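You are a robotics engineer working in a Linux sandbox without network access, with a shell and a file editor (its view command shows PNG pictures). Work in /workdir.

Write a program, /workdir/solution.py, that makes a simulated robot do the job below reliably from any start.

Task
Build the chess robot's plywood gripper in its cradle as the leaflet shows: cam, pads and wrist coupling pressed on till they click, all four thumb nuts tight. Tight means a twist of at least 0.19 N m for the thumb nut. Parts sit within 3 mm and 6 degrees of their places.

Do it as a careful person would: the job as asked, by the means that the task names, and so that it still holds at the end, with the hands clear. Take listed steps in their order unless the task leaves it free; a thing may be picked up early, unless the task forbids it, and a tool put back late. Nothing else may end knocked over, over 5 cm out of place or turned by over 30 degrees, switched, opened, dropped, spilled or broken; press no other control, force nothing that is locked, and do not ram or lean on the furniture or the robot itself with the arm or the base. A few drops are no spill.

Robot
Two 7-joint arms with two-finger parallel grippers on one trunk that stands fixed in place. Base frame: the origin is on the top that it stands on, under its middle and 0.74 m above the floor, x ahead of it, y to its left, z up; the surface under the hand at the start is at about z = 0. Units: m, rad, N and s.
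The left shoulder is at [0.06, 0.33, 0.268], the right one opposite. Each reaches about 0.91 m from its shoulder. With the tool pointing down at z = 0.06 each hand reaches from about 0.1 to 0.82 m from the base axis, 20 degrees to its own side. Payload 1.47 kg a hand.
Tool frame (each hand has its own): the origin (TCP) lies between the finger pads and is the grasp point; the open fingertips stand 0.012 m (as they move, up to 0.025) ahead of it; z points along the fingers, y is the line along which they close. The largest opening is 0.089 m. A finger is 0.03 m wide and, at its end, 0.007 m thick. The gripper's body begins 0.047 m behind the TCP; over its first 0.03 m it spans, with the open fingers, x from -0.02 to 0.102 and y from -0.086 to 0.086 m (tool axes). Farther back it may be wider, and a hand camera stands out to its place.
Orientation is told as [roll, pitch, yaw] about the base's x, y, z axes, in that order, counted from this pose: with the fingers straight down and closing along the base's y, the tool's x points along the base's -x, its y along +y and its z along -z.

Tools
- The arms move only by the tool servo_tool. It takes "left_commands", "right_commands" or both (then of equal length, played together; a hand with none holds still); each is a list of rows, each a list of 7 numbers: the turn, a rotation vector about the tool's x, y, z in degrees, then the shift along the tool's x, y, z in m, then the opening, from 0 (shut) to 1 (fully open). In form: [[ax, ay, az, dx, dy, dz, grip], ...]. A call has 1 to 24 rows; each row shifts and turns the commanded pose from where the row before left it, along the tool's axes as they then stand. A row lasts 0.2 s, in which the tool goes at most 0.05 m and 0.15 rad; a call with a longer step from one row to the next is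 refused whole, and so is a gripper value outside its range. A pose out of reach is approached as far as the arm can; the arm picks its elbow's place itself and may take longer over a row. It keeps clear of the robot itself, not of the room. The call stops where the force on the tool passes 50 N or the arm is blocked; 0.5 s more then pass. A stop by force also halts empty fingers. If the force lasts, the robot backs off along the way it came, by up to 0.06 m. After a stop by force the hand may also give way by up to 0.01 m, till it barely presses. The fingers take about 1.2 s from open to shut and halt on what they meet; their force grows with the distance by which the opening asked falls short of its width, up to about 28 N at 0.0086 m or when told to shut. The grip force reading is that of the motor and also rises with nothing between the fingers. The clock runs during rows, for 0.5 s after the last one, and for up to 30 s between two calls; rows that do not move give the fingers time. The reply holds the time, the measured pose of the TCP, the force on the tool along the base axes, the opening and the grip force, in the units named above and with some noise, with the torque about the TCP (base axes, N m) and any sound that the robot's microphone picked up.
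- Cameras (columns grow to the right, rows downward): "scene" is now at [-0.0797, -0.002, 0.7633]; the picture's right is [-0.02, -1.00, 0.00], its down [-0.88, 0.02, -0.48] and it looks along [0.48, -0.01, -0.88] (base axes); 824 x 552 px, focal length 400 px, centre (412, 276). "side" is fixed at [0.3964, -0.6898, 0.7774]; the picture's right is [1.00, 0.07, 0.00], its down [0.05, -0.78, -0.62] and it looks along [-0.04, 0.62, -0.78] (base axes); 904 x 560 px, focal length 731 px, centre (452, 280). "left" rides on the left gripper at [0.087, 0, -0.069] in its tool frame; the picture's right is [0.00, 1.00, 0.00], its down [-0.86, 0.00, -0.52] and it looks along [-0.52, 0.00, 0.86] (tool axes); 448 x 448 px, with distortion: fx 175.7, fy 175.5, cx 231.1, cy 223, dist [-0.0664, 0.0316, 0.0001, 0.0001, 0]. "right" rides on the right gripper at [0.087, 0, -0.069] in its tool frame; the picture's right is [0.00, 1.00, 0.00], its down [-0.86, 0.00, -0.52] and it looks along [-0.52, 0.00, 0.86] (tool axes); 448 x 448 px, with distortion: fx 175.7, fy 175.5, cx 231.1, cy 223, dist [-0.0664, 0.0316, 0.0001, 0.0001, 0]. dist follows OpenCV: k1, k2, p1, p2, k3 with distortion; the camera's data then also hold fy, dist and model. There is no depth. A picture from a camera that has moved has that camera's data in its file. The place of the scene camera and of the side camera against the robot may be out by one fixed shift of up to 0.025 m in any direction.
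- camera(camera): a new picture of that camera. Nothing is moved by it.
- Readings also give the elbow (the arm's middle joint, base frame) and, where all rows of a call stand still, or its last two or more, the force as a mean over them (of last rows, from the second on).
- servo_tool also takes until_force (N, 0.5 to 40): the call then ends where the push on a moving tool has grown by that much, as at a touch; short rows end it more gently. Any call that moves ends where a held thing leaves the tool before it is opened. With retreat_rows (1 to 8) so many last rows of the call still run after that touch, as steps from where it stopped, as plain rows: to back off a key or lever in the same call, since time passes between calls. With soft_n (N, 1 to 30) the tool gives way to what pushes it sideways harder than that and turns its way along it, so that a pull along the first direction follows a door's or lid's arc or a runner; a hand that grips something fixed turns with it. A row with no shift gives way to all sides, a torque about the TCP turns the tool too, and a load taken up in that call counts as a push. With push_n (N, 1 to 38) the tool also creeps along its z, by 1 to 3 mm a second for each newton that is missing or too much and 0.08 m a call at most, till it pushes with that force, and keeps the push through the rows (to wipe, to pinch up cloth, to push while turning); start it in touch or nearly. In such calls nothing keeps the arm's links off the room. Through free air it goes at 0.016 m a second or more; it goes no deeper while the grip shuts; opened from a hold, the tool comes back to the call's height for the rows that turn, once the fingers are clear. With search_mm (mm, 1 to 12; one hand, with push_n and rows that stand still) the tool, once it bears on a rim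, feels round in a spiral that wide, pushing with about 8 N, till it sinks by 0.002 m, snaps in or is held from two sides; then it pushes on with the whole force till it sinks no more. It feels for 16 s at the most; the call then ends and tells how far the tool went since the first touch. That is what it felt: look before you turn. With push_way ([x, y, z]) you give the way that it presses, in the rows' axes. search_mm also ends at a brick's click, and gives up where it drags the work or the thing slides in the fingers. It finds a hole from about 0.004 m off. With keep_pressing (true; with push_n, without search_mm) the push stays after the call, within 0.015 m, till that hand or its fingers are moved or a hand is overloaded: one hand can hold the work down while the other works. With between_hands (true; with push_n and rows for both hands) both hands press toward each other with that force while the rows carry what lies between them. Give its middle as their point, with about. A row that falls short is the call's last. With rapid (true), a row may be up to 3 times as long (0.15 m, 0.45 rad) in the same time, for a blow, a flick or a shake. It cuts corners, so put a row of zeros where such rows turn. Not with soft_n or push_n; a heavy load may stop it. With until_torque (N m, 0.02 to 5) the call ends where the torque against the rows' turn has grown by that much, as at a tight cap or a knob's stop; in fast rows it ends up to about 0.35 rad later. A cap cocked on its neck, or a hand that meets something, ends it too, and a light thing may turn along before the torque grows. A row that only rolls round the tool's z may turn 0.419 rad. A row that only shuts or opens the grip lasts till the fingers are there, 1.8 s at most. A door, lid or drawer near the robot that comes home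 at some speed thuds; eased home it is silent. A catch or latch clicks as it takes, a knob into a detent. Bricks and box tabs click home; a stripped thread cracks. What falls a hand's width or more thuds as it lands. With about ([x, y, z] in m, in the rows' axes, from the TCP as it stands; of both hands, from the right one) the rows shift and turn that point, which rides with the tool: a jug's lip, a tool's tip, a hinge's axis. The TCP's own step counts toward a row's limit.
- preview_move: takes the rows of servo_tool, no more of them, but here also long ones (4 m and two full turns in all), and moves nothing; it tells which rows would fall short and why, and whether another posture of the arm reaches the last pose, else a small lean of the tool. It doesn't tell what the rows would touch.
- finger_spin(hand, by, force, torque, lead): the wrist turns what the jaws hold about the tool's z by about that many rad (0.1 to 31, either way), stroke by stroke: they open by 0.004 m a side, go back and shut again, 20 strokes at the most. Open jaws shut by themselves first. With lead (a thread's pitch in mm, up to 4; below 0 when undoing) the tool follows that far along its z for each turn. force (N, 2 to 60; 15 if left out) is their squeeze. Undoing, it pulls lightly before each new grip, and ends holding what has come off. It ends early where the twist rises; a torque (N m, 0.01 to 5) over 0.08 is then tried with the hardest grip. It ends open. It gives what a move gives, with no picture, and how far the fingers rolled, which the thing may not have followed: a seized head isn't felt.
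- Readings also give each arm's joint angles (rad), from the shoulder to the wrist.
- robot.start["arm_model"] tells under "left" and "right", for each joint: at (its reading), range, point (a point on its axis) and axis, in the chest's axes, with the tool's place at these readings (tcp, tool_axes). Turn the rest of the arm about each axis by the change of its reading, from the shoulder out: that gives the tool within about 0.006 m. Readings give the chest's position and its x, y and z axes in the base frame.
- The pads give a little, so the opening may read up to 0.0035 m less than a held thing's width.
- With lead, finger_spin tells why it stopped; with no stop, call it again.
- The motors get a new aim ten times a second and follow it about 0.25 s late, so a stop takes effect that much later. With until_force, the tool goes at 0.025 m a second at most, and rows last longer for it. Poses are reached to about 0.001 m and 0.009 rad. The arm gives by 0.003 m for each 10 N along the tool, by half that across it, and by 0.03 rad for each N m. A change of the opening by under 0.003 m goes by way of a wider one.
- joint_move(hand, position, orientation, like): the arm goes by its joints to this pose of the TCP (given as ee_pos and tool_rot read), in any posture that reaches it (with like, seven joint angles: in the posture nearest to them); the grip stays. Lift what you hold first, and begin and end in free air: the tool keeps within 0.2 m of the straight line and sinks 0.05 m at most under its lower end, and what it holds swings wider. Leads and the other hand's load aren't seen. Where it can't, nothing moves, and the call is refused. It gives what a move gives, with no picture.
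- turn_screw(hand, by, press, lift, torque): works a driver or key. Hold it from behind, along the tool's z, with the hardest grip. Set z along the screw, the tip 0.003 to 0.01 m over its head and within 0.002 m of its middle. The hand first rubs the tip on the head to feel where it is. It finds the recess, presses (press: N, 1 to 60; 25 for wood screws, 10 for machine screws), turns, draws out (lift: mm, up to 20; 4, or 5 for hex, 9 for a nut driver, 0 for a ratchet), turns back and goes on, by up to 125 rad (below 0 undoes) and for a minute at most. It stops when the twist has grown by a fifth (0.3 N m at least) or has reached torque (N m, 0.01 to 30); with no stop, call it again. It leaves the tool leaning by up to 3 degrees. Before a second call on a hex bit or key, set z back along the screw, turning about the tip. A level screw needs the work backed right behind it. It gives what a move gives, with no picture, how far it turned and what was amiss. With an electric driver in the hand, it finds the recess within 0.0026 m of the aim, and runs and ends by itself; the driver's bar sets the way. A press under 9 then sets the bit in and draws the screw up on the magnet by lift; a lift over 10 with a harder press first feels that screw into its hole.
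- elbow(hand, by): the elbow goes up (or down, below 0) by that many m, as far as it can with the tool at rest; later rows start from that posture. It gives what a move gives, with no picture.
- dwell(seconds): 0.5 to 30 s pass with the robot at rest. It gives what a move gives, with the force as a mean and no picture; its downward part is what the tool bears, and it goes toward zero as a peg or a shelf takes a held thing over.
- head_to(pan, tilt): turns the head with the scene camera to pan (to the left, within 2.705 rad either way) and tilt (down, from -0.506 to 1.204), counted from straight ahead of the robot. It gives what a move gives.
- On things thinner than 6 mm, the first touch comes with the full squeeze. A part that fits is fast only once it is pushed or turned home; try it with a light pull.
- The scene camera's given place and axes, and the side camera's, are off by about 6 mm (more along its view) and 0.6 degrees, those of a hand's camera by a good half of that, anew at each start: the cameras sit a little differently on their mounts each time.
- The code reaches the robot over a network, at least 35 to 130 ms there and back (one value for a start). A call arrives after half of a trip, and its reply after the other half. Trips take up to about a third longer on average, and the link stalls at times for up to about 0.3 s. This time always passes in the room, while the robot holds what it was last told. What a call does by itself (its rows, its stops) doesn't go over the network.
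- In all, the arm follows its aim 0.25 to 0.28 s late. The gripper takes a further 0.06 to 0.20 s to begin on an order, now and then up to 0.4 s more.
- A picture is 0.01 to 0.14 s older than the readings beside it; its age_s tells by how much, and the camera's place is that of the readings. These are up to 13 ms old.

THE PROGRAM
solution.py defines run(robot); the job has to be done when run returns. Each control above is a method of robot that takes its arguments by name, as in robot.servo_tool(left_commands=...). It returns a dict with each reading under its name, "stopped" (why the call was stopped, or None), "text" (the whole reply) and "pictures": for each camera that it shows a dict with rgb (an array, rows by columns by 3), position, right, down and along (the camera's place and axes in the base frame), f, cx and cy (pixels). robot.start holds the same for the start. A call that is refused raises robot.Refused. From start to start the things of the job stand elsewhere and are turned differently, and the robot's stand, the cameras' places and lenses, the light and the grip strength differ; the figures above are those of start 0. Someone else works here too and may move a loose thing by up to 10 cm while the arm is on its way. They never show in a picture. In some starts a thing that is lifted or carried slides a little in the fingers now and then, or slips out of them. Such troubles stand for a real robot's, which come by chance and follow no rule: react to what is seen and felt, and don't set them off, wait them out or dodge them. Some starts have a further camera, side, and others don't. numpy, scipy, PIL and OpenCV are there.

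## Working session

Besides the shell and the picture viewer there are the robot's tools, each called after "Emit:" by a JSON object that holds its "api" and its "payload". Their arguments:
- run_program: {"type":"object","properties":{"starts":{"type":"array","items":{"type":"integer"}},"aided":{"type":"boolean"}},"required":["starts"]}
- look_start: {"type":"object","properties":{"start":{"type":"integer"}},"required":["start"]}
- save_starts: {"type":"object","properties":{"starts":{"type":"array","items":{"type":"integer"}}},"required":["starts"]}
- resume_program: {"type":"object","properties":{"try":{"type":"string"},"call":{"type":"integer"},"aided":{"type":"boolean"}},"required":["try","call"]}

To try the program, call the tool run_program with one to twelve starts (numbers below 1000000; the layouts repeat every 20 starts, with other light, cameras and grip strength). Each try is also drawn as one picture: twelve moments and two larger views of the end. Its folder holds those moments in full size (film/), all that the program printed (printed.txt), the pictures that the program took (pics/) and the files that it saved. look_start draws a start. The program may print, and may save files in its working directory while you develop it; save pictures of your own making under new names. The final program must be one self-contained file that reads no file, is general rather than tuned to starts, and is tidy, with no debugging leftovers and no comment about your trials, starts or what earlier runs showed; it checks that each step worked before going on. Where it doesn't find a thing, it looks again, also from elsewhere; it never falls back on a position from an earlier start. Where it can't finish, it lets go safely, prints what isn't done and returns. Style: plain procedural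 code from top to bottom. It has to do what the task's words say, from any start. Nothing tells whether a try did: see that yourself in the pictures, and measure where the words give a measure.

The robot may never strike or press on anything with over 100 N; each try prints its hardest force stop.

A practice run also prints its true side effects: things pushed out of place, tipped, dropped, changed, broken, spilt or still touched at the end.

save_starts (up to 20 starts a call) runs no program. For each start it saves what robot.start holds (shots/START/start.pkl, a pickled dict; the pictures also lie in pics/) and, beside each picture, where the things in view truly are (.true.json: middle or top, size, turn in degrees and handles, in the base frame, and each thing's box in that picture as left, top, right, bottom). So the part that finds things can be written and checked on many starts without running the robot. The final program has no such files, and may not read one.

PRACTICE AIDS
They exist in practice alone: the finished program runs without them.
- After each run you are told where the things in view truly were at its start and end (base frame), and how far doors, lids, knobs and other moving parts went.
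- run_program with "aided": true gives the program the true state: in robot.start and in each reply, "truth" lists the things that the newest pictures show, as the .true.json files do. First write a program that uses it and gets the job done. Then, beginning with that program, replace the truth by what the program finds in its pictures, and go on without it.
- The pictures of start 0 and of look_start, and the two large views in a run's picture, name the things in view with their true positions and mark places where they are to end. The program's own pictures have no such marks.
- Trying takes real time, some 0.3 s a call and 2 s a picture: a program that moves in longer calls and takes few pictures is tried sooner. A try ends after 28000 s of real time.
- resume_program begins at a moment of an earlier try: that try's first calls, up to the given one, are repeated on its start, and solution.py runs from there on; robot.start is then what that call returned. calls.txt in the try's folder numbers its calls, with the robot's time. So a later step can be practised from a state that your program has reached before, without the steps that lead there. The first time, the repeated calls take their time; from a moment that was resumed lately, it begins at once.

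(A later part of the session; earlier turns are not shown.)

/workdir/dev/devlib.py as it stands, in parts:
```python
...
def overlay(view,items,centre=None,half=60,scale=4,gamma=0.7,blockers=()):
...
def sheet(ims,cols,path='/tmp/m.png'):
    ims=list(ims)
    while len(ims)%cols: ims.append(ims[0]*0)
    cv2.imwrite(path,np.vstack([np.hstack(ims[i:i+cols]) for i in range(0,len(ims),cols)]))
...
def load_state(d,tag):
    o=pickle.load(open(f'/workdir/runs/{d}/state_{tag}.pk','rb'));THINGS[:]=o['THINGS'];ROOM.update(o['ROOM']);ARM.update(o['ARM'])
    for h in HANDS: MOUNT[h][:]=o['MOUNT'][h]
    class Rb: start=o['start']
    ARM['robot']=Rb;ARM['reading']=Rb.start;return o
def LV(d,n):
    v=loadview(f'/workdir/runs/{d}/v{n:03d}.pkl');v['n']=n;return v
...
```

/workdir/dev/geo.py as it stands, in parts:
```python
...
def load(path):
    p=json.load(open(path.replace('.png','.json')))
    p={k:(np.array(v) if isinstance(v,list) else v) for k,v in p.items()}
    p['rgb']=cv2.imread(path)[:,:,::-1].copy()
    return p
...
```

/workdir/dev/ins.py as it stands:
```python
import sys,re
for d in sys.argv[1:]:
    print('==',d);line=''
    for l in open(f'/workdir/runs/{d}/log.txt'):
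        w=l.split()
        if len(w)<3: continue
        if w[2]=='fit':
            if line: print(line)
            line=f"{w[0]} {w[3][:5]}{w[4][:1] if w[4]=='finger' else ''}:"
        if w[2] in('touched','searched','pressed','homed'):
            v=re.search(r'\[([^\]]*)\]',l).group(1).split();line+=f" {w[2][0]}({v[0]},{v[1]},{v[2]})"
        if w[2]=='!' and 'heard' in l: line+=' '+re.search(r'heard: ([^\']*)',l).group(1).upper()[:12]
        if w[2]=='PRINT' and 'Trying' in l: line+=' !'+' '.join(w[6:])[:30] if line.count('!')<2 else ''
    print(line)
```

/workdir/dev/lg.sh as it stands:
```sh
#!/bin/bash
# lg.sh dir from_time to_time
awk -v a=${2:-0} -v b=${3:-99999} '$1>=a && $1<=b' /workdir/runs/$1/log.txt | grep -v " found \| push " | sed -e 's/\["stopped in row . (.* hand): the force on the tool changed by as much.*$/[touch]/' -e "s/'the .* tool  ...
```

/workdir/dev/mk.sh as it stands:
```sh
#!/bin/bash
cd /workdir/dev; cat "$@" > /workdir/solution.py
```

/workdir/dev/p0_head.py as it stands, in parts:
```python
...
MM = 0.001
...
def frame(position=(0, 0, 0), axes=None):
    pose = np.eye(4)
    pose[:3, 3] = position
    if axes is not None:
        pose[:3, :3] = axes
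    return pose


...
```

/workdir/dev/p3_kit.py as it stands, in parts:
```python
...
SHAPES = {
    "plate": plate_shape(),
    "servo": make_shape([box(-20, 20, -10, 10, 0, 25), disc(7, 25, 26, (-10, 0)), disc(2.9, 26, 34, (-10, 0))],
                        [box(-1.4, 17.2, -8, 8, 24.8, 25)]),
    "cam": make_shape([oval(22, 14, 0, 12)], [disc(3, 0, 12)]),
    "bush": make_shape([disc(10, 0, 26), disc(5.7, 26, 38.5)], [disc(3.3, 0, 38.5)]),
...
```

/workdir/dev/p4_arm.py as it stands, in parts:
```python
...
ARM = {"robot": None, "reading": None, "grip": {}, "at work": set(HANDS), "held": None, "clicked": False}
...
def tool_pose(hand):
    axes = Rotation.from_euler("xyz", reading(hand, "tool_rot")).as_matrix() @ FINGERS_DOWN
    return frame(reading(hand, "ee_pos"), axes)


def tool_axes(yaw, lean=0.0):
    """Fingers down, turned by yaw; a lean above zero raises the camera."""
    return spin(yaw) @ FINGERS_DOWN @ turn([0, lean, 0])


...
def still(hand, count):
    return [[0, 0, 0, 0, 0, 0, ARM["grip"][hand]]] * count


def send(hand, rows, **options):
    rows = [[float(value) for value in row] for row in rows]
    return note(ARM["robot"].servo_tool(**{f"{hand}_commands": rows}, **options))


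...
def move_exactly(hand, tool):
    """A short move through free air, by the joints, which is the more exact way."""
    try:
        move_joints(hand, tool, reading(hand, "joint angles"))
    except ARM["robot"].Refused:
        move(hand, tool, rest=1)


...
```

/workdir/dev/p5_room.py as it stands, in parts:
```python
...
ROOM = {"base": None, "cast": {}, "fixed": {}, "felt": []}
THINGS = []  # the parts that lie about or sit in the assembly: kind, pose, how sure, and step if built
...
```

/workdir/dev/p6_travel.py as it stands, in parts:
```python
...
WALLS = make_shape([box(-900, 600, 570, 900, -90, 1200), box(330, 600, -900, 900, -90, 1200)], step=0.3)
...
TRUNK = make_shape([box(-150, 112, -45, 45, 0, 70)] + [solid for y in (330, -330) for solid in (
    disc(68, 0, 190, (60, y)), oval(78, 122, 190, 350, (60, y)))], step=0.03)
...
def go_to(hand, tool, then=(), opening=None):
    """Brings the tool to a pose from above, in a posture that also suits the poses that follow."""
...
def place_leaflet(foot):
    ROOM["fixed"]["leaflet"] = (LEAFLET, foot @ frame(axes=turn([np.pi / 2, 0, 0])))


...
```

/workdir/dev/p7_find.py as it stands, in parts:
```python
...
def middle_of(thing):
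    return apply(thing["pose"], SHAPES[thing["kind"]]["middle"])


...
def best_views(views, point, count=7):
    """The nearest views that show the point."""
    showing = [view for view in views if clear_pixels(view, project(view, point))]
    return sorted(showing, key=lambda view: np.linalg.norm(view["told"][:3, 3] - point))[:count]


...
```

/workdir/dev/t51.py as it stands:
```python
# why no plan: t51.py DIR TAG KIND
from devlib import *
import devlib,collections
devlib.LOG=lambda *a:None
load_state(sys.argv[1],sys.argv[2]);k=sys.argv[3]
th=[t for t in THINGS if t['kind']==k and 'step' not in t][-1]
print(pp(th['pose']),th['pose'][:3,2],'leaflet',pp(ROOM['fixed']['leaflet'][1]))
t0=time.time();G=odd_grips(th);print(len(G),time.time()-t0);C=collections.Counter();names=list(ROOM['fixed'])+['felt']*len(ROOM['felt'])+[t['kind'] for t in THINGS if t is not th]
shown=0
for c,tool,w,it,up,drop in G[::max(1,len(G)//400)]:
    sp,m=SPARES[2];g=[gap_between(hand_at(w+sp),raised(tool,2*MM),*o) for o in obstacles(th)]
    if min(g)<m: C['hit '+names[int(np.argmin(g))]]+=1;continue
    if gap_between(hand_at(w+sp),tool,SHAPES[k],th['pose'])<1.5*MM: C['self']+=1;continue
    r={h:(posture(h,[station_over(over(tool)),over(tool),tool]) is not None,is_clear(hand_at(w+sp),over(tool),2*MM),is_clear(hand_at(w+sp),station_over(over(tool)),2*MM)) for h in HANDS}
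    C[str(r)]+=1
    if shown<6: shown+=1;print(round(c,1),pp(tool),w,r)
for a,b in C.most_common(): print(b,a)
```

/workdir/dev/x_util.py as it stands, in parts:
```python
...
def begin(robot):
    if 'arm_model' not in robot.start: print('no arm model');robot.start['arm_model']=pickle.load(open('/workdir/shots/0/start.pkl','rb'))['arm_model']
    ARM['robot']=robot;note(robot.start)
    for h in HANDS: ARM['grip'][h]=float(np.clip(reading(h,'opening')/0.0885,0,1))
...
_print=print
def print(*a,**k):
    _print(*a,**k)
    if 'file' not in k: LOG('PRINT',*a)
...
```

Emit:
{"api": "run_program", "payload": {"starts": [0], "aided": true}}

```text
start 0: the program ran to its end; ended at 167 s after 107 calls; force stops 0; side effects: none; picture: runs/030_start0/film.png
truly, at the start (base frame, m): servo motor middle [0.177, 0.181, 0.017], turned -5.0 degrees; pivot bush middle [0.325, 0.248, 0.033], turned 126.0 degrees; plywood finger middle [0.289, 0.14, 0.026], turned 160.0 degrees; collar middle [0.253, -0.046, 0.019], turned -85.0 degrees; pivot bush middle [0.455, 0.165, 0.033], turned -146.0 degrees; plywood finger middle [0.243, 0.318, 0.026], turned -174.0 degrees; collar middle [0.379, 0.325, 0.019], turned 1.0 degrees; spacer middle [0.516, -0.103, 0.039], turned 42.0 degrees; spacer middle [0.196, -0.26, 0.006], turned -96.0 degrees; spacer middle [0.334, -0.295, 0.039], turned 91.0 degrees; spacer middle [0.204, -0.084, 0.025], turned -119.0 degrees; cover plate middle [0.416, -0.181, 0.026], turned -179.0 degrees; oval cam middle [0.39, 0.254, 0.02], turned -80.0 degrees; grip pad middle [0.448, 0.072, 0.021], turned -114.0 degrees; grip pad middle [0.321, -0.117, 0.021], turned 136.0 degrees; thumb nut middle [0.474, -0.379, 0.021],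 turned -131.0 degrees
truly, at the end (base frame, m): servo motor middle [0.177, 0.181, 0.017], turned -5.0 degrees; pivot bush middle [0.325, 0.248, 0.033], turned 126.0 degrees; plywood finger middle [0.289, 0.14, 0.026], turned 160.0 degrees; collar middle [0.253, -0.046, 0.019], turned -85.0 degrees; pivot bush middle [0.455, 0.165, 0.033], turned -146.0 degrees; plywood finger middle [0.243, 0.318, 0.026], turned -174.0 degrees; collar middle [0.379, 0.325, 0.019], turned 1.0 degrees; spacer middle [0.516, -0.103, 0.039], turned 42.0 degrees; spacer middle [0.196, -0.26, 0.006], turned -96.0 degrees; spacer middle [0.334, -0.295, 0.039], turned 91.0 degrees; spacer middle [0.204, -0.084, 0.025], turned -119.0 degrees; cover plate middle [0.416, -0.181, 0.026], turned -179.0 degrees; oval cam middle [0.39, 0.254, 0.02], turned -80.0 degrees; grip pad middle [0.448, 0.072, 0.021], turned -114.0 degrees; grip pad middle [0.321, -0.117, 0.021], turned 136.0 degrees; thumb nut middle [0.474, -0.379, 0.021], turned -131.0 degrees
12x0.2 guarded 3.0 [[0.1, -0.4, -3.1], [0.0, 0.2, -3.4], [-0.1, -0.2, -3.3], [-0.2, 0.1, -2.9]]
12x0.4 guarded 3.1 [[-0.7, 1.0, -5.0], [0.2, -0.3, -4.9], [0.2, -0.1, -4.3], [0.0, -0.1, -4.3]]
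12x0.6 guarded 3.0 [[0.1, 0.4, -6.9], [-0.2, 0.4, -6.7], [-0.3, 0.3, -7.5], [0.6, 0.0, -7.6]]
12x0.9 guarded 2.9 [[0.0, -0.3, -10.5], [-1.1, 0.3, -11.0], [-0.3, 0.2, -11.7], [0.1, -0.7, -11.7]]
12x1.5 guarded 2.9 [[0.2, 0.1, -17.5], [-0.1, 0.1, -17.2], [-0.2, 0.3, -17.5], [0.1, 0.0, -18.8]]
12x0.4 plain 3.0 [[-0.2, 1.4, -4.9], [-0.2, 0.0, -4.5], [0.4, -1.0, -5.2], [-0.1, -0.4, -4.7]]
1x12 guarded 1.1 [[0.1, -0.2, -12.0], [0.4, -0.4, -12.1], [0.2, -0.9, -12.9], [-1.2, 0.3, -13.0]]
1x48 guarded 2.5 [[-2.9, -1.5, -48.9], [0.2, 0.8, -49.1], [1.5, -1.8, -47.5], [-0.4, 0.5, -46.2]]
1x48 plain 0.9 [[2.3, 1.6, -44.4], [-0.1, -0.1, -46.9], [-1.0, 2.1, -47.1], [0.2, -1.3, -46.8]]
push3 x6 1.7 [[-0.1, -0.4, -8.9], [0.4, 0.2, -8.1], [0.7, 0.3, -7.9], [0.3, 0.2, -8.3]]
push3 x12 2.9 [[0.1, -0.3, -16.1], [0.2, -0.1, -15.6]]
push8 x6 1.8 [[-0.2, 0.1, -20.7], [0.3, 0.2, -20.4]]
push3 x6 until 1.8 [[0.1, -0.1, -7.9], [0.4, 0.3, -8.4]]
soft 1x12 1.0 [[-0.1, 0.3, -11.9], [0.3, -0.1, -12.6], [-0.8, -0.4, -12.4], [-0.1, 0.1, -12.7]]
```

```bash
cd /workdir/dev; cat > e12.py <<'EOF'
def run(robot):
    begin(robot)
    ROOM["fixed"].update(trunk=(TRUNK, frame()), walls=(WALLS, frame([0.42, -0.02, 0])))
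    place_leaflet(frame([0.55, 0, 0]))
    h='right';P=frame([0.40,0.0,0.2],tool_axes(0.5))
    go_to(h,P)
    def trial(tag,rows,n=12,**o):
        out=[]
        for i in range(n):
            move_exactly(h,P);a=tool_pose(h);t=ARM['reading']['clock']
            send(h,rows,**o)
            out.append(((tool_pose(h)[:3,3]-a[:3,3])/MM))
        out=np.array(out)
        _print(tag,round(ARM['reading']['clock']-t,1),'mean',out.mean(0).round(1),'sd',out.std(0).round(2),'max',np.abs(out[:,:2]).max().round(1))
    g=ARM['grip'][h]
    for n,s in ((1,0.4),(1,1.5),(12,0.4),(12,1.5),(24,2),(12,4),(3,4),(1,48)):
        trial('%dx%.1f guarded'%(n,s),[[0,0,0,0,0,s*MM,g]]*n,until_force=3)
    trial('1x48 plain',[[0,0,0,0,0,48*MM,g]]+still(h,2))
    trial('6x8 plain',[[0,0,0,0,0,8*MM,g]]*6+still(h,2))
    trial('push3 x6',still(h,6),push_n=3)
EOF
./mk.sh p[0-9]*.py x_util.py e12.py
```

```text
(no output)
```

Emit:
{"api": "run_program", "payload": {"starts": [20], "aided": true}}

```text
start 20: the program ran to its end; ended at 416 s after 270 calls; force stops 0; side effects: none; picture: runs/031_start20/film.png
truly, at the start (base frame, m): servo motor middle [0.177, 0.181, 0.017], turned -5.0 degrees; pivot bush middle [0.325, 0.248, 0.033], turned 126.0 degrees; plywood finger middle [0.289, 0.14, 0.026], turned 160.0 degrees; collar middle [0.253, -0.046, 0.019], turned -85.0 degrees; pivot bush middle [0.455, 0.165, 0.033], turned -146.0 degrees; plywood finger middle [0.243, 0.318, 0.026], turned -174.0 degrees; collar middle [0.379, 0.325, 0.019], turned 1.0 degrees; spacer middle [0.516, -0.103, 0.039], turned 42.0 degrees; spacer middle [0.196, -0.26, 0.006], turned -96.0 degrees; spacer middle [0.334, -0.295, 0.039], turned 91.0 degrees; spacer middle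 [0.204, -0.084, 0.025], turned -119.0 degrees; cover plate middle [0.416, -0.181, 0.026], turned -179.0 degrees; oval cam middle [0.39, 0.254, 0.02], turned -80.0 degrees; grip pad middle [0.448, 0.072, 0.021], turned -114.0 degrees; grip pad middle [0.321, -0.117, 0.021], turned 136.0 degrees; thumb nut middle [0.474, -0.379, 0.021], turned -131.0 degrees
truly, at the end (base frame, m): servo motor middle [0.177, 0.181, 0.017], turned -5.0 degrees; pivot bush middle [0.325, 0.248, 0.033], turned 126.0 degrees; plywood finger middle [0.289, 0.14, 0.026], turned 160.0 degrees; collar middle [0.253, -0.046, 0.019], turned -85.0 degrees; pivot bush middle [0.455, 0.165, 0.033], turned -146.0 degrees; plywood finger middle [0.243, 0.318, 0.026], turned -174.0 degrees; collar middle [0.379, 0.325, 0.019], turned 1.0 degrees; spacer middle [0.516, -0.103, 0.039], turned 42.0 degrees; spacer middle [0.196, -0.26, 0.006], turned -96.0 degrees; spacer middle [0.334, -0.295, 0.039], turned 91.0 degrees; spacer middle [0.204, -0.084, 0.025], turned -119.0 degrees; cover plate middle [0.416, -0.181, 0.026], turned -179.0 degrees; oval cam middle [0.39, 0.254, 0.02], turned -80.0 degrees; grip pad middle [0.448, 0.072, 0.021], turned -114.0 degrees; grip pad middle [0.321, -0.117, 0.021], turned 136.0 degrees; thumb nut middle [0.474, -0.379, 0.021], turned -131.0 degrees
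1x0.4 guarded 0.8 mean [-0.   0.  -0.1] sd [0.05 0.04 0.39] max 0.1
1x1.5 guarded 0.8 mean [-0.3 -0.1 -1.1] sd [0.42 0.26 0.51] max 1.1
12x0.4 guarded 2.9 mean [-0.2 -0.1 -4.6] sd [0.45 0.47 0.43] max 1.0
12x1.5 guarded 2.9 mean [  0.1  -0.  -18.2] sd [0.43 0.5  0.66] max 1.0
24x2.0 guarded 5.4 mean [ -0.3  -0.1 -48.4] sd [0.54 0.47 0.57] max 1.1
12x4.0 guarded 2.9 mean [ -0.2   0.1 -48.3] sd [0.28 0.6  0.62] max 1.2
3x4.0 guarded 1.2 mean [ -0.1  -0.1 -12.5] sd [0.54 0.27 0.38] max 1.1
1x48.0 guarded 2.6 mean [ -0.7   0.5 -48.8] sd [0.74 0.7  1.02] max 2.3
1x48 plain 1.1 mean [ -0.4   0.3 -48.3] sd [1.27 0.87 0.9 ] max 2.6
6x8 plain 2.2 mean [ -0.6   0.4 -48.3] sd [0.66 0.5  0.39] max 1.5
push3 x6 1.7 mean [ 0.2  0.2 -7.9] sd [0.26 0.34 0.33] max 0.9
```

```bash
cd /workdir/dev; export OMP_NUM_THREADS=1; ./lg.sh 029_start44 300 360 200 | tail -12; ls ../runs/029_start44/*.pk | tail -3; python3 t51.py 029_start44 015 "left finger"; ./lg.sh 029_start43 560 605 200 | tail -12;  python3 t51.py 029_start43 024 collar
```

```text
 354.4 88 PRINT Trying again, as no grip on the left finger has room.
 354.4 88 ==== step 5 left finger round 11 calls 245
 354.4 96 PRINT Trying again, as no grip on the left finger has room.
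 354.4 96 ==== step 5 left finger round 12 calls 245
 354.4 104 PRINT Trying again, as no grip on the left finger has room.
 354.4 104 ==== step 5 left finger round 13 calls 245
 354.4 113 PRINT Trying again, as no grip on the left finger has room.
 354.4 113 ==== step 5 left finger round 14 calls 245
 354.4 122 PRINT Trying again, as no grip on the left finger has room.
 354.4 122 ==== step 5 left finger round 15 calls 245
 354.4 131 PRINT Trying again, as no grip on the left finger has room.
 354.4 131 PRINT Stopped, as the left finger could not be fitted. Not done: left finger, right finger, collar, collar, pad, pad, spacer, spacer, spacer, spacer, cover, nut, nut, nut, nut, coupling.
../runs/029_start44/state_013.pk
../runs/029_start44/state_014.pk
../runs/029_start44/state_015.pk
[219.4 237.5  11.6  31.  -34.3 -80. ] [-0.6734 -0.0001  0.7393] leaflet [554.2  34.8   0.   90.    0.    0. ]
220 1.148622751235962
5.6 [ 205.7  236.9   37.2 -118.2   97.4   -3.3] 0.034 {'right': (True, False, True), 'left': (False, False, True)}
5.9 [ 206.2  233.3   37.1 -118.2   97.4   -3.3] 0.034 {'right': (True, False, True), 'left': (False, False, True)}
6.2 [ 205.   239.7   37.9 -118.2   97.4   -3.3] 0.034 {'right': (True, False, True), 'left': (False, False, True)}
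6.7 [ 205.2  239.9   37.4 -115.5   92.5    4.8] 0.034 {'right': (False, True, True), 'left': (False, True, True)}
6.8 [206.5 230.6  37.4 109.8 133.3  41.2] 0.034 {'right': (True, False, True), 'left': (False, False, True)}
6.8 [ 206.5  230.6   37.4 -118.2   97.4   -3.3] 0.034 {'right': (False, False, True), 'left': (False, False, True)}
160 hit trunk
37 self
8 {'right': (True, False, True), 'left': (False, False, True)}
6 {'right': (False, False, True), 'left': (False, False, True)}
5 {'right': (False, True, True), 'left': (False, True, True)}
3 hit collar
1 {'right': (False, True, True), 'left': (True, True, True)}
 601.5 97 PRINT Trying again, as no grip on the collar has room.
 601.5 97 ==== step 8 collar round 20 calls 425
 601.5 103 PRINT Trying again, as no grip on the collar has room.
 601.5 103 ==== step 8 collar round 21 calls 425
 601.5 108 PRINT Trying again, as no grip on the collar has room.
 601.5 108 ==== step 8 collar round 22 calls 425
 601.5 113 PRINT Trying again, as no grip on the collar has room.
 601.5 113 ==== step 8 collar round 23 calls 425
 601.5 117 PRINT Trying again, as no grip on the collar has room.
 601.5 117 ==== step 8 collar round 24 calls 425
 601.5 122 PRINT Trying again, as no grip on the collar has room.
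 601.5 122 PRINT Stopped, as the collar could not be fitted. Not done: collar, pad, pad, spacer, spacer, spacer, spacer, cover, nut, nut, nut, nut, coupling.
[527.8 198.7   8.7  93.   30.9  71.6] [ 0.9049 -0.4255  0.0084] leaflet [542. -25.   0.  90.  -0.  -0.]
129 2.0289089679718018
129 hit leaflet
```

```bash
cd /workdir/dev; export OMP_NUM_THREADS=1; grep "look round" ../runs/029_start44/log.txt ../runs/029_start43/log.txt | cut -c1-160; cat > t52.py <<'EOF'
from devlib import *
import devlib
ims=[]
for d,tag,k in (('029_start44','015','left finger'),('029_start43','024','collar')):
    load_state(d,tag)
    th=[t for t in THINGS if t['kind']==k and 'step' not in t][-1]
    ns=sorted(int(f[-7:-4]) for f in glob.glob(f'/workdir/runs/{d}/v*.pkl'))
    V=[LV(d,n) for n in ns]
    V=best_views(V,middle_of(th),3)
    for v in V:
        ims.append(overlay(v,[(SHAPES[k],th['pose'])],centre=middle_of(th),half=110,scale=2))
sheet(ims,3)
EOF
python3 t52.py
```

```text
../runs/029_start44/log.txt: 354.4   52 look round left finger [0.211  0.2626 0.02  ] [50, 51, 52, 53, 54]
../runs/029_start43/log.txt: 252.5   50 look round nut [0.3327 0.2162 0.02  ] [38, 39, 40, 41, 42]
../runs/029_start43/log.txt: 361.6   59 look round cam [0.372  0.2767 0.0201] [47, 48, 49, 50, 51]
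../runs/029_start43/log.txt: 499.1   68 look round left finger [0.1688 0.1134 0.03  ] [62, 63, 64, 65, 66]
../runs/029_start43/log.txt: 601.5   75 look round collar [0.5321 0.1964 0.02  ] [76, 77, 78, 79, 80]
```

View /tmp/m.png

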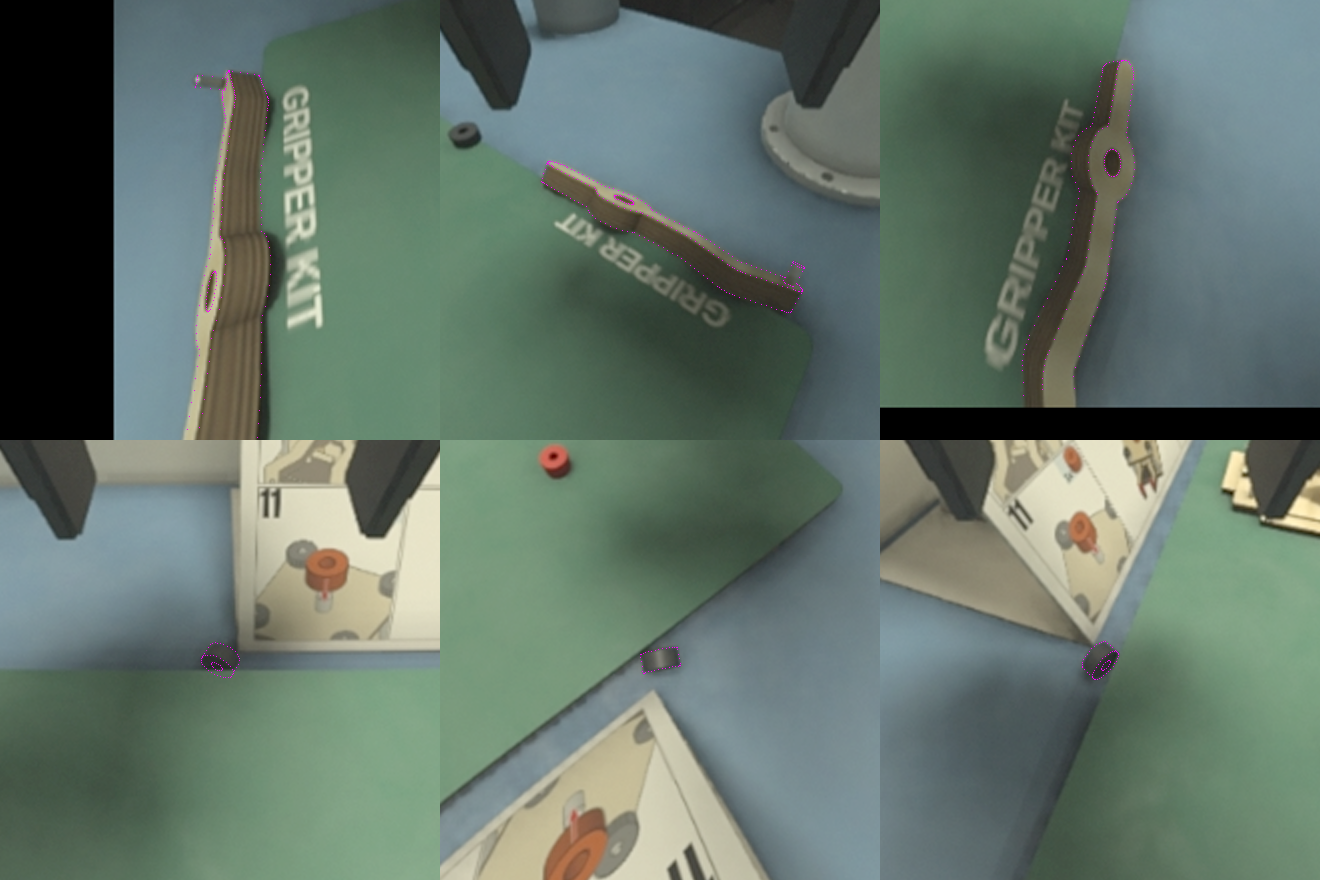

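```bash
cd /workdir/dev; export OMP_NUM_THREADS=1; cat t40.py; ls found; time python3 t40.py 35 2>&1 | cut -c1-200
```

```text
# offline planning of the whole build on the found poses
from devlib import *
import devlib,sys,time
devlib.LOG=lambda *a:None
class Rb: start=pickle.load(open('/workdir/shots/0/start.pkl','rb'))
ARM['robot']=Rb;ARM['reading']=Rb.start
def lean_of(T): return '%.0f/%.0f'%(np.degrees(np.arcsin(T[2,0])),np.degrees(np.arcsin(T[2,1])))
def one(s,verbose):
    th,R=pickle.load(open(f'found/{s}.pk','rb'));THINGS[:]=th;[t.update(pose=frame(t['pose'][:3,3],R['base'][:3,:3])) for t in th if t['kind'] in ROUND and tilt_of(t['pose'])<.01];ROOM.update(R);ARM['at work']={'left'};out=[];t0=time.time()
    Z=[t for t in THINGS if "step" not in t and gap_between(WORK_ZONE,ROOM['base'],SHAPES[t['kind']],t['pose'])<0]
    for t in Z:
        p=plan_resettling(t);out.append(f"ZONE {t['kind']} {pp(inverse(ROOM['base'])@t['pose'])} {bool(p)}")
        if p: t['pose']=p[5]@p[4]
    for kind,_,seat,rim in STEPS[1:]:
        seat=ROOM['base']@frame(np.multiply(seat,MM))
        loose=[t for t in THINGS if t['kind']==kind and "step" not in t]
        if not loose: out.append(kind+' none');continue
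        t=max(loose,key=lambda t:t['sure']+is_upright(t))
        for rnd in range(4):
            t1=time.time();p=plan_fitting(t,seat) if is_upright(t) else None
            if p:
                h,g,sp,pl=p;ARM['at work']={h}
                if verbose: print(kind,h,'spare',sp,'pick yaw %.0f seat yaw %.0f room %.1f hid %.2f'%(np.degrees(heading((t['pose']@g)[:3,1]))-90,np.degrees(heading((pl@g)[:3,1]))-90,1000*clearance(pl@g,(FITTING[kind][2]+6)*MM,t),hidden_share(t,pl,pl@g)),'%.1fs'%(time.time()-t1))
                elif sp<.009: out.append(f'{kind} spare {sp}')
                break
            p=plan_resettling(t)
            if not p: out.append(f'{kind} NO PLAN {pp(t["pose"])} {time.time()-t1:.0f}s');break
            h,g,w,sp,it,pl,drop=p;ARM['at work']={h};P=pl@it
            if not is_upright(t) or time.time()-t1>25: out.append(f"{kind} t{np.degrees(tilt_of(t['pose'])):.0f}>{np.degrees(tilt_of(P)):.0f} {h[0]} w{w*1000:.0f}+{sp*1000:.0f} lean {lean_of(t['pose']@g)}>{lean_of(pl)} mid{np.round(apply(it,SHAPES[kind]['middle'])*1000).astype(int)} drop{drop*1000:.1f} {time.time()-t1:.0f}s")
            z=P[:3,2]*(1 if P[2,2]>0 or kind not in REVERSIBLE else -1)
            ax=aligning(z,UP)@P[:3,:3] if z[2]>.7 else P[:3,:3]
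            if ax[2,2]<-.9: ax=ax@OVER
            m=apply(P,SHAPES[kind]['middle']);t['pose']=frame(resting(kind,ax,m-ax@SHAPES[kind]['middle']),ax)
        t.update(pose=pl if p and len(p)==4 else seat,step=1)
    print(s,'%.0fs'%(time.time()-t0),*out,sep='\n   ',flush=True)
if __name__=='__main__':
    for s in [int(a) for a in sys.argv[1:]] or STARTS: one(s,len(sys.argv)==2)
18.pk
20.pk
21.pk
22.pk
23.pk
24.pk
25.pk
27.pk
28.pk
29.pk
30.pk
31.pk
32.pk
33.pk
34.pk
35.pk
37.pk
39.pk
6.pk
log18.pk
log20.pk
log21.pk
log22.pk
log23.pk
log24.pk
log25.pk
log27.pk
log28.pk
log29.pk
log30.pk
log31.pk
log32.pk
log33.pk
log34.pk
log35.pk
log37.pk
log39.pk
log6.pk
servo left spare 0.016 pick yaw -41 seat yaw -180 room 4.0 hid 0.04 0.2s
cam right spare 0.016 pick yaw 14 seat yaw 0 room 6.2 hid 0.01 0.4s
bush left spare 0.016 pick yaw 0 seat yaw -15 room 4.3 hid 0.14 4.4s
bush left spare 0.016 pick yaw 0 seat yaw 15 room 4.3 hid 0.14 0.9s
left finger left spare 0.016 pick yaw -198 seat yaw -18 room 3.8 hid 0.07 0.2s
right finger left spare 0.016 pick yaw -21 seat yaw 0 room 3.0 hid 0.03 0.2s
collar left spare 0.016 pick yaw 0 seat yaw 0 room 4.2 hid 0.04 0.7s
collar left spare 0.016 pick yaw 15 seat yaw 0 room 4.2 hid 0.04 1.0s
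pad right spare 0.016 pick yaw 0 seat yaw -15 room 5.1 hid 0.05 0.9s
pad right spare 0.016 pick yaw 0 seat yaw -15 room 5.1 hid 0.05 1.0s
spacer right spare 0.016 pick yaw -15 seat yaw -120 room 4.9 hid 0.14 1.0s
spacer right spare 0.016 pick yaw 0 seat yaw -240 room 4.9 hid 0.17 0.9s
spacer right spare 0.016 pick yaw 0 seat yaw -30 room 3.4 hid 0.17 1.0s
spacer right spare 0.016 pick yaw 0 seat yaw 30 room 3.4 hid 0.17 1.1s
cover right spare 0.016 pick yaw -73 seat yaw 30 room 12.4 hid 0.06 1.1s
nut right spare 0.016 pick yaw 0 seat yaw -30 room 11.2 hid 0.07 1.2s
nut right spare 0.016 pick yaw -15 seat yaw -30 room 11.2 hid 0.06 1.2s
nut right spare 0.016 pick yaw 0 seat yaw -30 room 11.2 hid 0.07 1.0s
nut left spare 0.016 pick yaw 0 seat yaw -60 room 11.2 hid 0.07 4.2s
coupling left spare 0.016 pick yaw -135 seat yaw 30 room 6.4 hid 0.06 1.6s
35
   55s
   ZONE left finger [-144.8  -30.2    0.    -0.     0.   -76.4] True
real	0m57.503s
user	0m55.127s
sys	0m0.895s
```

```bash
cd /workdir/dev; ./lg.sh 029_start42 3020 3300 330 | grep -v "refit\|====" | head -30; grep -h "REFUSED" ../runs/029_start4*/log.txt | cut -c1-200
```

```text
3049.6 228 ! ["left hand out of reach, approached as far as the arm can: row 1 (row 1: the arm would meet the robot's body; short by 0.023 m and 0.0 rad)"]
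3049.6 228 met [12.6 0.5 -19.8 0 0 0 ] [0. -0.4 -0.6] ["left hand out of reach, approached as far as the arm can: row 1 (row 1: the arm would meet the robot's body; short by 0.023 m and 0.0 rad)"]
3049.6 228 PRINT Trying again, as the fingers met something on their way down.
3075.6 231 look round nut [0.1868 -0.3629 0.02 ] [191, 192, 193]
3075.6 276 PRINT Trying again, as no grip on the nut has room.
3075.6 297 resettle nut left part [186.9 -363.3 13. -167. -67.2 0 ] z [0. 0 -1.] to [0 0 -1.] tool [188.4 -360.9 29.8 74. -131.3 21.2] in tool [-6.5 0 15.8 45.6 -6. -159.1] place [374.9 175.1 44. -0.1 -148. 0 ] drop 0.00021269297804833598 0.016
3115.6 297 ! ["left hand out of reach, approached as far as the arm can: row 1 (row 1: the arm would meet the robot's body; short by 0.021 m and 0.0 rad)"]
3115.6 297 met [11. -0.8 -17.8 -0.3 -0.2 0.1] [0.5 0.3 -0.4] ["left hand out of reach, approached as far as the arm can: row 1 (row 1: the arm would meet the robot's body; short by 0.021 m and 0.0 rad)"]
3115.6 297 PRINT Trying again, as the fingers met something on their way down.
3140.2 300 look round nut [0.1869 -0.3633 0.02 ] [195, 196, 197]
3140.2 340 PRINT Trying again, as no grip on the nut has room.
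3140.2 362 resettle nut right part [187.1 -363.5 13. -163.2 -76. 0 ] z [0. 0 -1.] to [0 0 -1.] tool [189.8 -361.6 30.7 156.9 49.4 -45. ] in tool [6.5 0 16.8 -4.2 31.8 -14.6] place [431.5 -208.4 44.7 -109.1 109.2 31.3] drop 0.0 0.016
3190.6 363 closed 0.0258 0.026000000000000002 [0.4 -0.3 -0.7 0.1 0.2 0 ]
3199.6 363 set down [-0.8 0.3 0.2 0 0.1 -0.1] [touch]
3234.1 364 look round nut [0.4312 -0.2043 0.0207] [199, 200, 201, 202, 203]
3234.1 371 resettle nut right part [431.3 -204.4 27. 43. 174.8 0 ] z [0. 0 -1.] to [-0.4988 0.8667 0 ] tool [433.8 -212.5 42.5 -136.5 100.4 19.2] in tool [-3.8 0 17.2 18.8 7.8 133.9] place [443.5 -225.6 36.6 -54.9 -94.9 -41.4] drop 0.0014103773353100432 0.016
3253.6 371 closed 0.0259 0.026000000000000002 [1.3 -0.3 -0.2 0 0.1 0 ]
3264.9 371 set down [8.2 -0.1 -2.1 -0.1 0.2 0.1] [touch]
3297.3 372 look round nut [0.4323 -0.2063 0.03 ] [205, 206, 207, 208, 209]
3297.3 379 resettle nut right part [435.1 -217.8 26.7 25.2 -113.4 -113.4] z [-0.4227 0.9063 0 ] to [-0.1291 0.2243 0.9659] tool [427.9 -202.4 39.5 96.7 151.8 0.1] in tool [-17. 0 12.8 -69.2 69.3 -69.2] place [436.5 -213.8 36.3 -54.4 -94.1 -41.7] drop 0.0007380117109383765 0.016
3255.5  371 PRINT REFUSED right [-0.2291  0.4304  0.      1.912   0.8203  1.8525 -2.5649] it found no way there; nothing moved
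2718.3  183 PRINT REFUSED left [ 1.553   0.0096 -0.3     2.4885 -0.8112  1.7344  2.6693] it found no way there; nothing moved
```

```bash
cd /workdir/dev; python3 ins.py 029_start40 029_start46 029_start42 | cut -c1-260; grep -n "cam" ../runs/029_start40/log.txt | sed -e 's/  */ /g' | cut -c1-200 | head -12
```

```text
== 029_start40
172.2 servo: !the servo is not where it was 
339.6 servo: t(0.9,-0.1,-0.7)
372.2 cam: t(-0.6,0.7,6.6) SNAP s(-0.3,0.,-0.2)
396.9 bush: t(-1.1,0.1,-0.2)
421.3 bush: t(0.5,-1.1,0.)
443.3 leftf: t(1.5,-0.5,-0.1)
471.4 rightf: t(0.3,0.8,3.1) s(-0.1,1.6,-1.3)
522.4 colla: t(0.5,0.3,7.5) s(1.6,0.9,-0.)
568.6 colla: t(0.2,0.3,-0.3)
590.5 pad: !the fingers met something on t
625.1 pad: SNAP t(-0.4,0.9,-0.8)
652.5 pad: SNAP t(-0.,0.1,-0.2)
716.0 space: t(-0.1,-0.5,0.5)
742.4 space: t(-0.4,0.3,0.5)
768.6 space: t(0.6,-0.6,2.4)
883.4 space: t(-0.5,0.7,0.5)
912.2 cover: t(0.3,-0.5,-0.)
935.8 nut: t(0.4,-0.3,0.4) !a nut does not get tight. !a nut does not get tight.
1722.5 nut: t(0.2,0.3,-0.4) !a nut does not get tight. !a nut does not get tight.
2353.5 nut: t(-0.,-0.1,-0.5) !a nut does not get tight. !a nut does not get tight.
3279.6 nut: THUD !the right arm was stopped on i
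== 029_start46
332.0 servo: !the fingers met something on t
434.5 servo: t(0.3,-0.5,0.4)
465.6 cam: t(0.2,0.2,5.5) SNAP s(0.5,0.3,-0.5)
489.6 bush: t(-0.4,0.3,46.3) s(0.1,0.4,-0.6)
517.5 bush: t(0.5,-1.5,-0.8)
542.2 leftf: t(-0.2,-0.4,11.2) s(-5.6,1.3,-10.6) t(-0.1,-1.7,10.5) s(-3.8,-0.,-10.3) t(0.2,-0.3,9.3) s(0.,-0.3,1.1)
== 029_start42
169.7 servo: t(0.2,0.6,-0.2)
321.7 cam: t(0.2,-0.2,7.2) SNAP s(0.2,0.4,0.5)
352.4 bush: t(-0.3,-0.3,-0.1)
390.9 bush: t(0.1,0.3,45.8) s(0.1,1.3,0.)
536.2 leftf: t(0.1,0.3,0.2)
563.3 rightf: t(-0.8,-0.1,10.6) s(0.7,0.5,-3.3) t(1.1,-0.4,-2.9) t(0.7,-0.5,9.4) s(3.2,-0.9,-4.4) !the right finger does not go o
689.3 rightf: t(-0.2,-0.2,-0.6)
716.7 colla: t(-0.2,0.2,0.6)
849.4 colla: t(0.2,-0.2,0.2)
878.8 pad: t(-0.,-0.1,9.4) SNAP s(-0.7,-1.,-0.2)
919.5 pad: SNAP t(-0.1,1.,-0.5)
961.2 space: t(0.2,0.2,54.2) s(-0.5,-0.2,-0.7)
1083.6 space: t(-0.8,-0.3,0.)
1115.0 space: t(-0.6,1.,2.3)
1243.0 space: t(-0.5,1.2,0.6)
1271.1 cover: t(0.2,-0.2,-0.1)
1358.2 nut: t(0.1,0.2,8.3) s(-1.4,0.1,-1.4) !a nut does not get tight. !a nut does not get tight.
2102.1 nut: t(-0.1,-0.5,-0.5) !a nut does not get tight.
2563.9 nut: t(0.,-0.1,7.7) s(-1.1,0.8,-1.3) !a nut does not get tight. !a nut does not get tight.
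10: 172.2 28 found cam [ 391. 254.2 14. -0. -0. -170.7] tilt 0 0.81
49: 370.8 68 ==== step 2 cam round 6 calls 261
50: 372.2 68 fit cam left part [ 391. 254.2 14. -0. -0. -170.7] tool [ 391. 254.2 40.7 14.5 -179.4 0. ] seat tool [ 442. -23.7 76.2 -0.1 -180. -0. ] 0.016
51: 379.1 68 refit cam [-0.1 0.2 0. 0. 0. 0.3] 0.77 0.8 52
53: 389.8 69 refit cam [-0.6 -0.3 0. 0. -0. -0. ] 0.37 0.52 53
54: 389.8 69 refit cam [-0. 0.1 0.2 -0.2 -0.2 -2.3] 0.52 0.61 53
60: 396.9 69 refit cam [-0.5 0.5 0. -0. -0. -0. ] 0.39 0.55 54
61: 396.9 69 truth [('oval cam', [442.0, -25.0, 56.0], -96.0, 0)] 
```

```bash
cd /workdir; ls runs | grep -E "^0(19|20|21|22)"; cat dev/e8.py | head -50; cut -c1-150 runs/021_start0/printed.txt | head -70
```

```text
019_start0
020_start0
021_start0
022_start0
def jq(h,q):
    T=forward(h,np.array(q))[0]
    try: note(ARM['robot'].joint_move(hand=h,position=T[:3,3].tolist(),orientation=Rotation.from_matrix(T[:3,:3]@FINGERS_DOWN).as_euler('xyz').tolist(),like=q));ARM['aim'][h]=T
    except ARM['robot'].Refused as e: print(e)
    print(h,q,T[:3,3].round(2),(reading(h,'joint angles')-q).round(2),extra())
def run(robot):
    begin(robot)
    for h in HANDS:
        for q in ([0.2,-0.3,0,1.7,0,1.4,0],[0,-0.5,0,1.5,0,1.5,0],[0,-0.7,0,1.6,0,1.7,0],[0,-0.9,0,1.7,0,1.8,0],[0,-0.9,0,1.4,0,1.5,0],[0,-0.6,0,1.2,0,1.8,0],[0,-0.6,0,1.5,0,2.2,0]):
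            jq(h,q)
down 485.9 2.754 -0.02 5.1 [(0.085, 133.0)] []
turn 0.13 493.9 -2.363 0.09 6.5 [(0.085, 118.0)] []
turn 0.11 496.1 -2.108 0.12 6.3 [(0.085, 103.0)] []
turn 0.13 498.3 -1.854 0.11 5.7 [(0.085, 88.0)] []
turn 0.17 500.5 -1.602 0.1 5.2 [(0.085, 73.0)] []
turn 0.15 502.7 -1.353 0.13 6.6 [(0.085, 59.0)] []
turn 0.07 504.9 -1.096 0.05 6.4 [(0.085, 43.0)] []
turn 0.10 507.1 -0.843 0.08 6.7 [(0.085, 29.0)] []
turn 0.12 509.3 -0.592 0.14 6.6 [(0.085, 14.0)] []
turn 0.11 511.5 -0.337 0.05 6.1 [(0.085, -1.0)] []
turn 0.17 513.8 -0.079 0.13 6.9 [(0.085, -16.0)] []
turn 0.21 516.0 0.178 0.1 6.6 [(0.085, -31.0)] []
turn 0.08 518.2 0.431 0.09 4.3 [(0.085, -46.0)] []
turn 0.16 520.5 0.686 0.11 6.7 [(0.085, -61.0)] []
turn 0.16 522.7 0.941 0.13 6.7 [(0.085, -76.0)] []
turn 0.09 524.9 1.199 0.09 4.1 [(0.085, -91.0)] []
turn 0.10 527.1 1.454 0.08 4.7 [(0.084, -106.0)] []
turn 0.12 529.3 1.707 0.09 5.7 [(0.084, -121.0)] []
turn 0.13 531.5 1.967 0.08 3.4 [(0.084, -136.0)] []
turn 0.11 533.7 2.222 -0.02 5.2 [(0.084, -151.0)] []
turn 0.10 535.9 2.477 0.07 6.7 [(0.084, -165.0)] []
turn 0.08 538.1 2.731 0.13 6.1 [(0.084, -179.0)] []
turn 0.14 540.3 2.988 0.12 6.4 [(0.084, 173.0)] []
turn 0.20 549.0 -2.257 0.2 6.2 [(0.084, 156.0)] []
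turn 0.19 551.4 -1.913 0.12 3.7 [(0.084, 138.0)] []
turn 0.24 553.8 -1.585 0.2 3.4 [(0.084, 122.0)] []
turn 0.25 556.2 -1.237 0.23 2.7 [(0.084, 113.0)] []
turn 0.33 558.7 -0.902 0.31 3.4 [(0.084, 107.0)] []
turn 0.25 561.1 -0.555 0.29 4.9 [(0.084, 94.0)] []
turn 0.27 563.5 -0.223 0.23 4.4 [(0.084, 94.0)] []
turn 0.30 565.9 0.115 0.3 4.9 [(0.084, 87.0)] []
turn 0.33 568.3 0.452 0.31 4.3 [(0.084, 86.0)] []
turn 0.23 570.7 0.805 0.23 6.1 [(0.084, 81.0)] []
turn 0.36 573.1 1.14 0.36 5.2 [(0.084, 78.0)] []
turn 0.26 575.6 1.48 0.2 5.1 [(0.084, 74.0)] []
turn 0.37 578.0 1.815 0.32 3.5 [(0.084, 71.0)] []
turn 0.17 580.5 2.168 0.17 4.4 [(0.084, 70.0)] []
```

```bash
cd /workdir/dev; export OMP_NUM_THREADS=1; cat > t53.py <<'EOF'
import pickle,glob,sys,re
for d in sys.argv[1:]:
    L=open(f'/workdir/runs/{d}/log.txt').read().split('\n')
    i=[k for k,l in enumerate(L) if 'fit left finger' in l][-1];j=[k for k,l in enumerate(L) if '==== step 7' in l][0]
    ns=sorted({int(l.split()[-1]) for l in L[i:j] if ' refit ' in l})
    print(d)
    for l in L[i:j]:
        if re.search(' fit |touched|searched',l): print('   ',re.sub(' +',' ',l)[:230])
    for n in ns:
        r=pickle.load(open(f'/workdir/runs/{d}/v{n:03d}.pkl','rb'))
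        print('  ',n,r['state']['clock'],[(t['centre'],t['yaw'],t.get('tilt')) for t in r['truth'] if 'finger' in t['name']])
EOF
python3 t53.py 029_start47 029_start49 | cut -c1-260
```

```text
029_start47
029_start49
```

```bash
cd /workdir/dev; export OMP_NUM_THREADS=1; sed -i "s/if '==== step 7' in l\]\[0\]/if '==== step 7' in l and k>i][0]/; s/if 'fit left finger' in l/if ' fit left finger' in l/" t53.py; python3 t53.py 029_start47 029_start49 | cut -c1-260
```

```text
029_start47
     645.1 111 fit left finger right part [431.9 178.1 14. 0. 0. -11.1] tool [ 431.9 178.1 40.4 -17.4 -179.2 -0. ] seat tool [ 401.8 1. 75.4 -0.1 -180. -0. ] 0.016
     667.1 111 touched [ 0.9 0.6 12.6 0.2 0. -0. ] ["stopped in row 1 (right hand): the force on the tool changed by as much as was asked; the commanded pose now lies on the row's line, as far along as the tool got"]
     676.2 111 searched [-0.9 -1.1 -0.4 0.7 -1.2 -0.7]
     678.2 112 fit right finger right part [411.8 101.8 14. 0. 0. -0. ] tool [ 411.8 101.8 40.4 -0. -180. -0. ] seat tool [ 401.7 -47. 75.4 -0.1 -180. -0. ] 0.016
     700.0 113 touched [-0. -0.2 0.6 0. 0.1 -0.2] ["stopped in row 1 (right hand): the force on the tool changed by as much as was asked; the commanded pose now lies on the row's line, as far along as the tool got"]
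   77 652.5 [([0.407, 0.183, 0.026], -101.0, 0), ([0.386, 0.1, 0.026], -90.0, 0)]
   78 664.0 [([0.376, 0.002, 0.089], -89.0, 0), ([0.386, 0.1, 0.026], -90.0, 0)]
   79 678.2 [([0.375, 0.001, 0.061], -90.0, 0), ([0.386, 0.1, 0.026], -90.0, 0)]
   80 685.9 [([0.375, 0.001, 0.061], -90.0, 0), ([0.386, 0.1, 0.026], -90.0, 0)]
   81 696.4 [([0.375, 0.001, 0.061], -90.0, 0), ([0.373, -0.052, 0.089], -90.0, 0)]
   82 702.0 [([0.376, 0.005, 0.061], -95.0, 0), ([0.376, -0.049, 0.061], -90.0, 0)]
029_start49
     440.2 69 fit left finger left part [412.4 170.9 14. -0. 0. -0. ] tool [412.4 170.9 40.4 177.8 -28.2 -0. ] seat tool [402.4 0.1 75.4 177.8 -28.2 -0. ] 0.016
     461.2 69 touched [ 0.4 0.8 0.1 -0.3 -0. 0. ] ["stopped in row 1 (left hand): the force on the tool changed by as much as was asked; the commanded pose now lies on the row's line, as far along as the tool got"]
     463.7 70 fit right finger left part [412.3 101. 14.1 0. 0. 0. ] tool [ 412.3 101. 40.5 0.1 -180. -0. ] seat tool [ 402.4 -47.9 75.4 0. -180. 0. ] 0.016
     486.5 71 touched [-0.2 -0.2 -0.3 -0.1 -0.2 0.2] ["stopped in row 1 (left hand): the force on the tool changed by as much as was asked; the commanded pose now lies on the row's line, as far along as the tool got"]
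   59 447.4 [([0.386, 0.173, 0.026], -90.0, 0), ([0.386, 0.1, 0.026], -90.0, 0)]
   60 457.7 [([0.375, 0.0, 0.089], -90.0, 0), ([0.386, 0.1, 0.026], -90.0, 0)]
   61 463.7 [([0.377, 0.002, 0.061], -91.0, 0), ([0.386, 0.1, 0.026], -90.0, 0)]
   62 472.5 [([0.377, 0.002, 0.061], -91.0, 0), ([0.386, 0.1, 0.026], -90.0, 0)]
   63 482.9 [([0.377, 0.002, 0.061], -91.0, 0), ([0.375, -0.05, 0.089], -89.0, 0)]
   64 489.1 [([0.377, 0.004, 0.061], -95.0, 0), ([0.376, -0.048, 0.061], -90.0, 0)]
```

```bash
cd /workdir/dev; ./lg.sh 029_start46 560 1500 150 | grep -v "refit" | head -50; tail -3 ../runs/029_start46/log.txt | cut -c1-150
```

```text
 562.0 89 centred [0.5 0.3 23.7 0 0.2 0 ]
 563.5 89 touched [-0.2 -0.4 11.2 0 0.2 0 ] [touch]
 580.6 89 ! [went [-0.0057, 0.0016, -0.0107]', sank]
 580.6 89 searched [-5.6 1.3 -10.6 -0.3 -0.7 -0.4]
 583.0 89 centred [0.5 0.3 23.8 0 -0.1 0.2]
 584.6 89 touched [-0.1 -1.7 10.5 0 -0.1 0.2] [touch]
 590.0 89 ! [went [-0.0046, 0.0008, -0.021]', sank]
 590.0 89 searched [-3.8 0 -10.3 -0.1 -0.6 0 ]
 592.5 90 centred [0.1 -0.2 24.1 -0.2 -0.1 0.1]
 594.0 90 touched [0.2 -0.3 9.3 0.2 0.1 0.1] [touch]
 596.4 90 ! [went [-0.0003, -0.0011, -0.0077]', sank]
 596.4 90 searched [0. -0.3 1.1 0.3 -0.2 0 ]
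 598.7 90 truth [('plywood finger', [379.0, -44.0, 71.0], -104.0, 8), ('plywood finger', [555.0, 224.0, 21.0], 120.0, 8)] 
 598.7 90 ==== step 6 right finger round 14 calls 391
 626.0 92 checked plate 0.62 2246
 626.0 92 checked servo 0.32 212
 626.0 92 checked cam 0.18 459
 626.0 92 checked bush 0.3 239
 626.0 92 checked bush 0.65 626
 626.0 95 checked left finger 0.27 1234
 755.2 115 ==== step 2 cam round 15 calls 524
 755.2 115 ==== step 2 cam round 16 calls 524
 811.4 116 look round cam [0.2377 0.2198 0.0259] [109, 110, 111, 112, 113]
 811.4 118 ==== step 2 cam round 17 calls 551
 938.9 135 ==== step 2 cam round 18 calls 662
 938.9 135 ==== step 2 cam round 19 calls 662
 994.3 136 look round cam [0.2377 0.2146 0.0276] [140, 141, 142, 143, 144]
 994.3 138 ==== step 2 cam round 20 calls 689
1120.8 154 ==== step 2 cam round 21 calls 800
1120.8 154 ==== step 2 cam round 22 calls 800
1174.8 155 look round cam [0.2377 0.2093 0.0271] [171, 172, 173, 174, 175]
1174.8 156 ==== step 2 cam round 23 calls 827
1302.3 168 ==== step 2 cam round 24 calls 938
1302.3 168 ==== step 2 cam round 25 calls 938
1352.2 168 look round cam [0.2378 0.2092 0.0269] [202, 203, 204, 205, 206]
1352.2 170 ==== step 2 cam round 26 calls 965
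1478.1 185 ==== step 2 cam round 27 calls 1076
1478.1 185 ==== step 2 cam round 28 calls 1076
                                                                            ^^^^^^^^^^^^^^^^^^^^^^^^^^^^^
SystemError: dev stop
```

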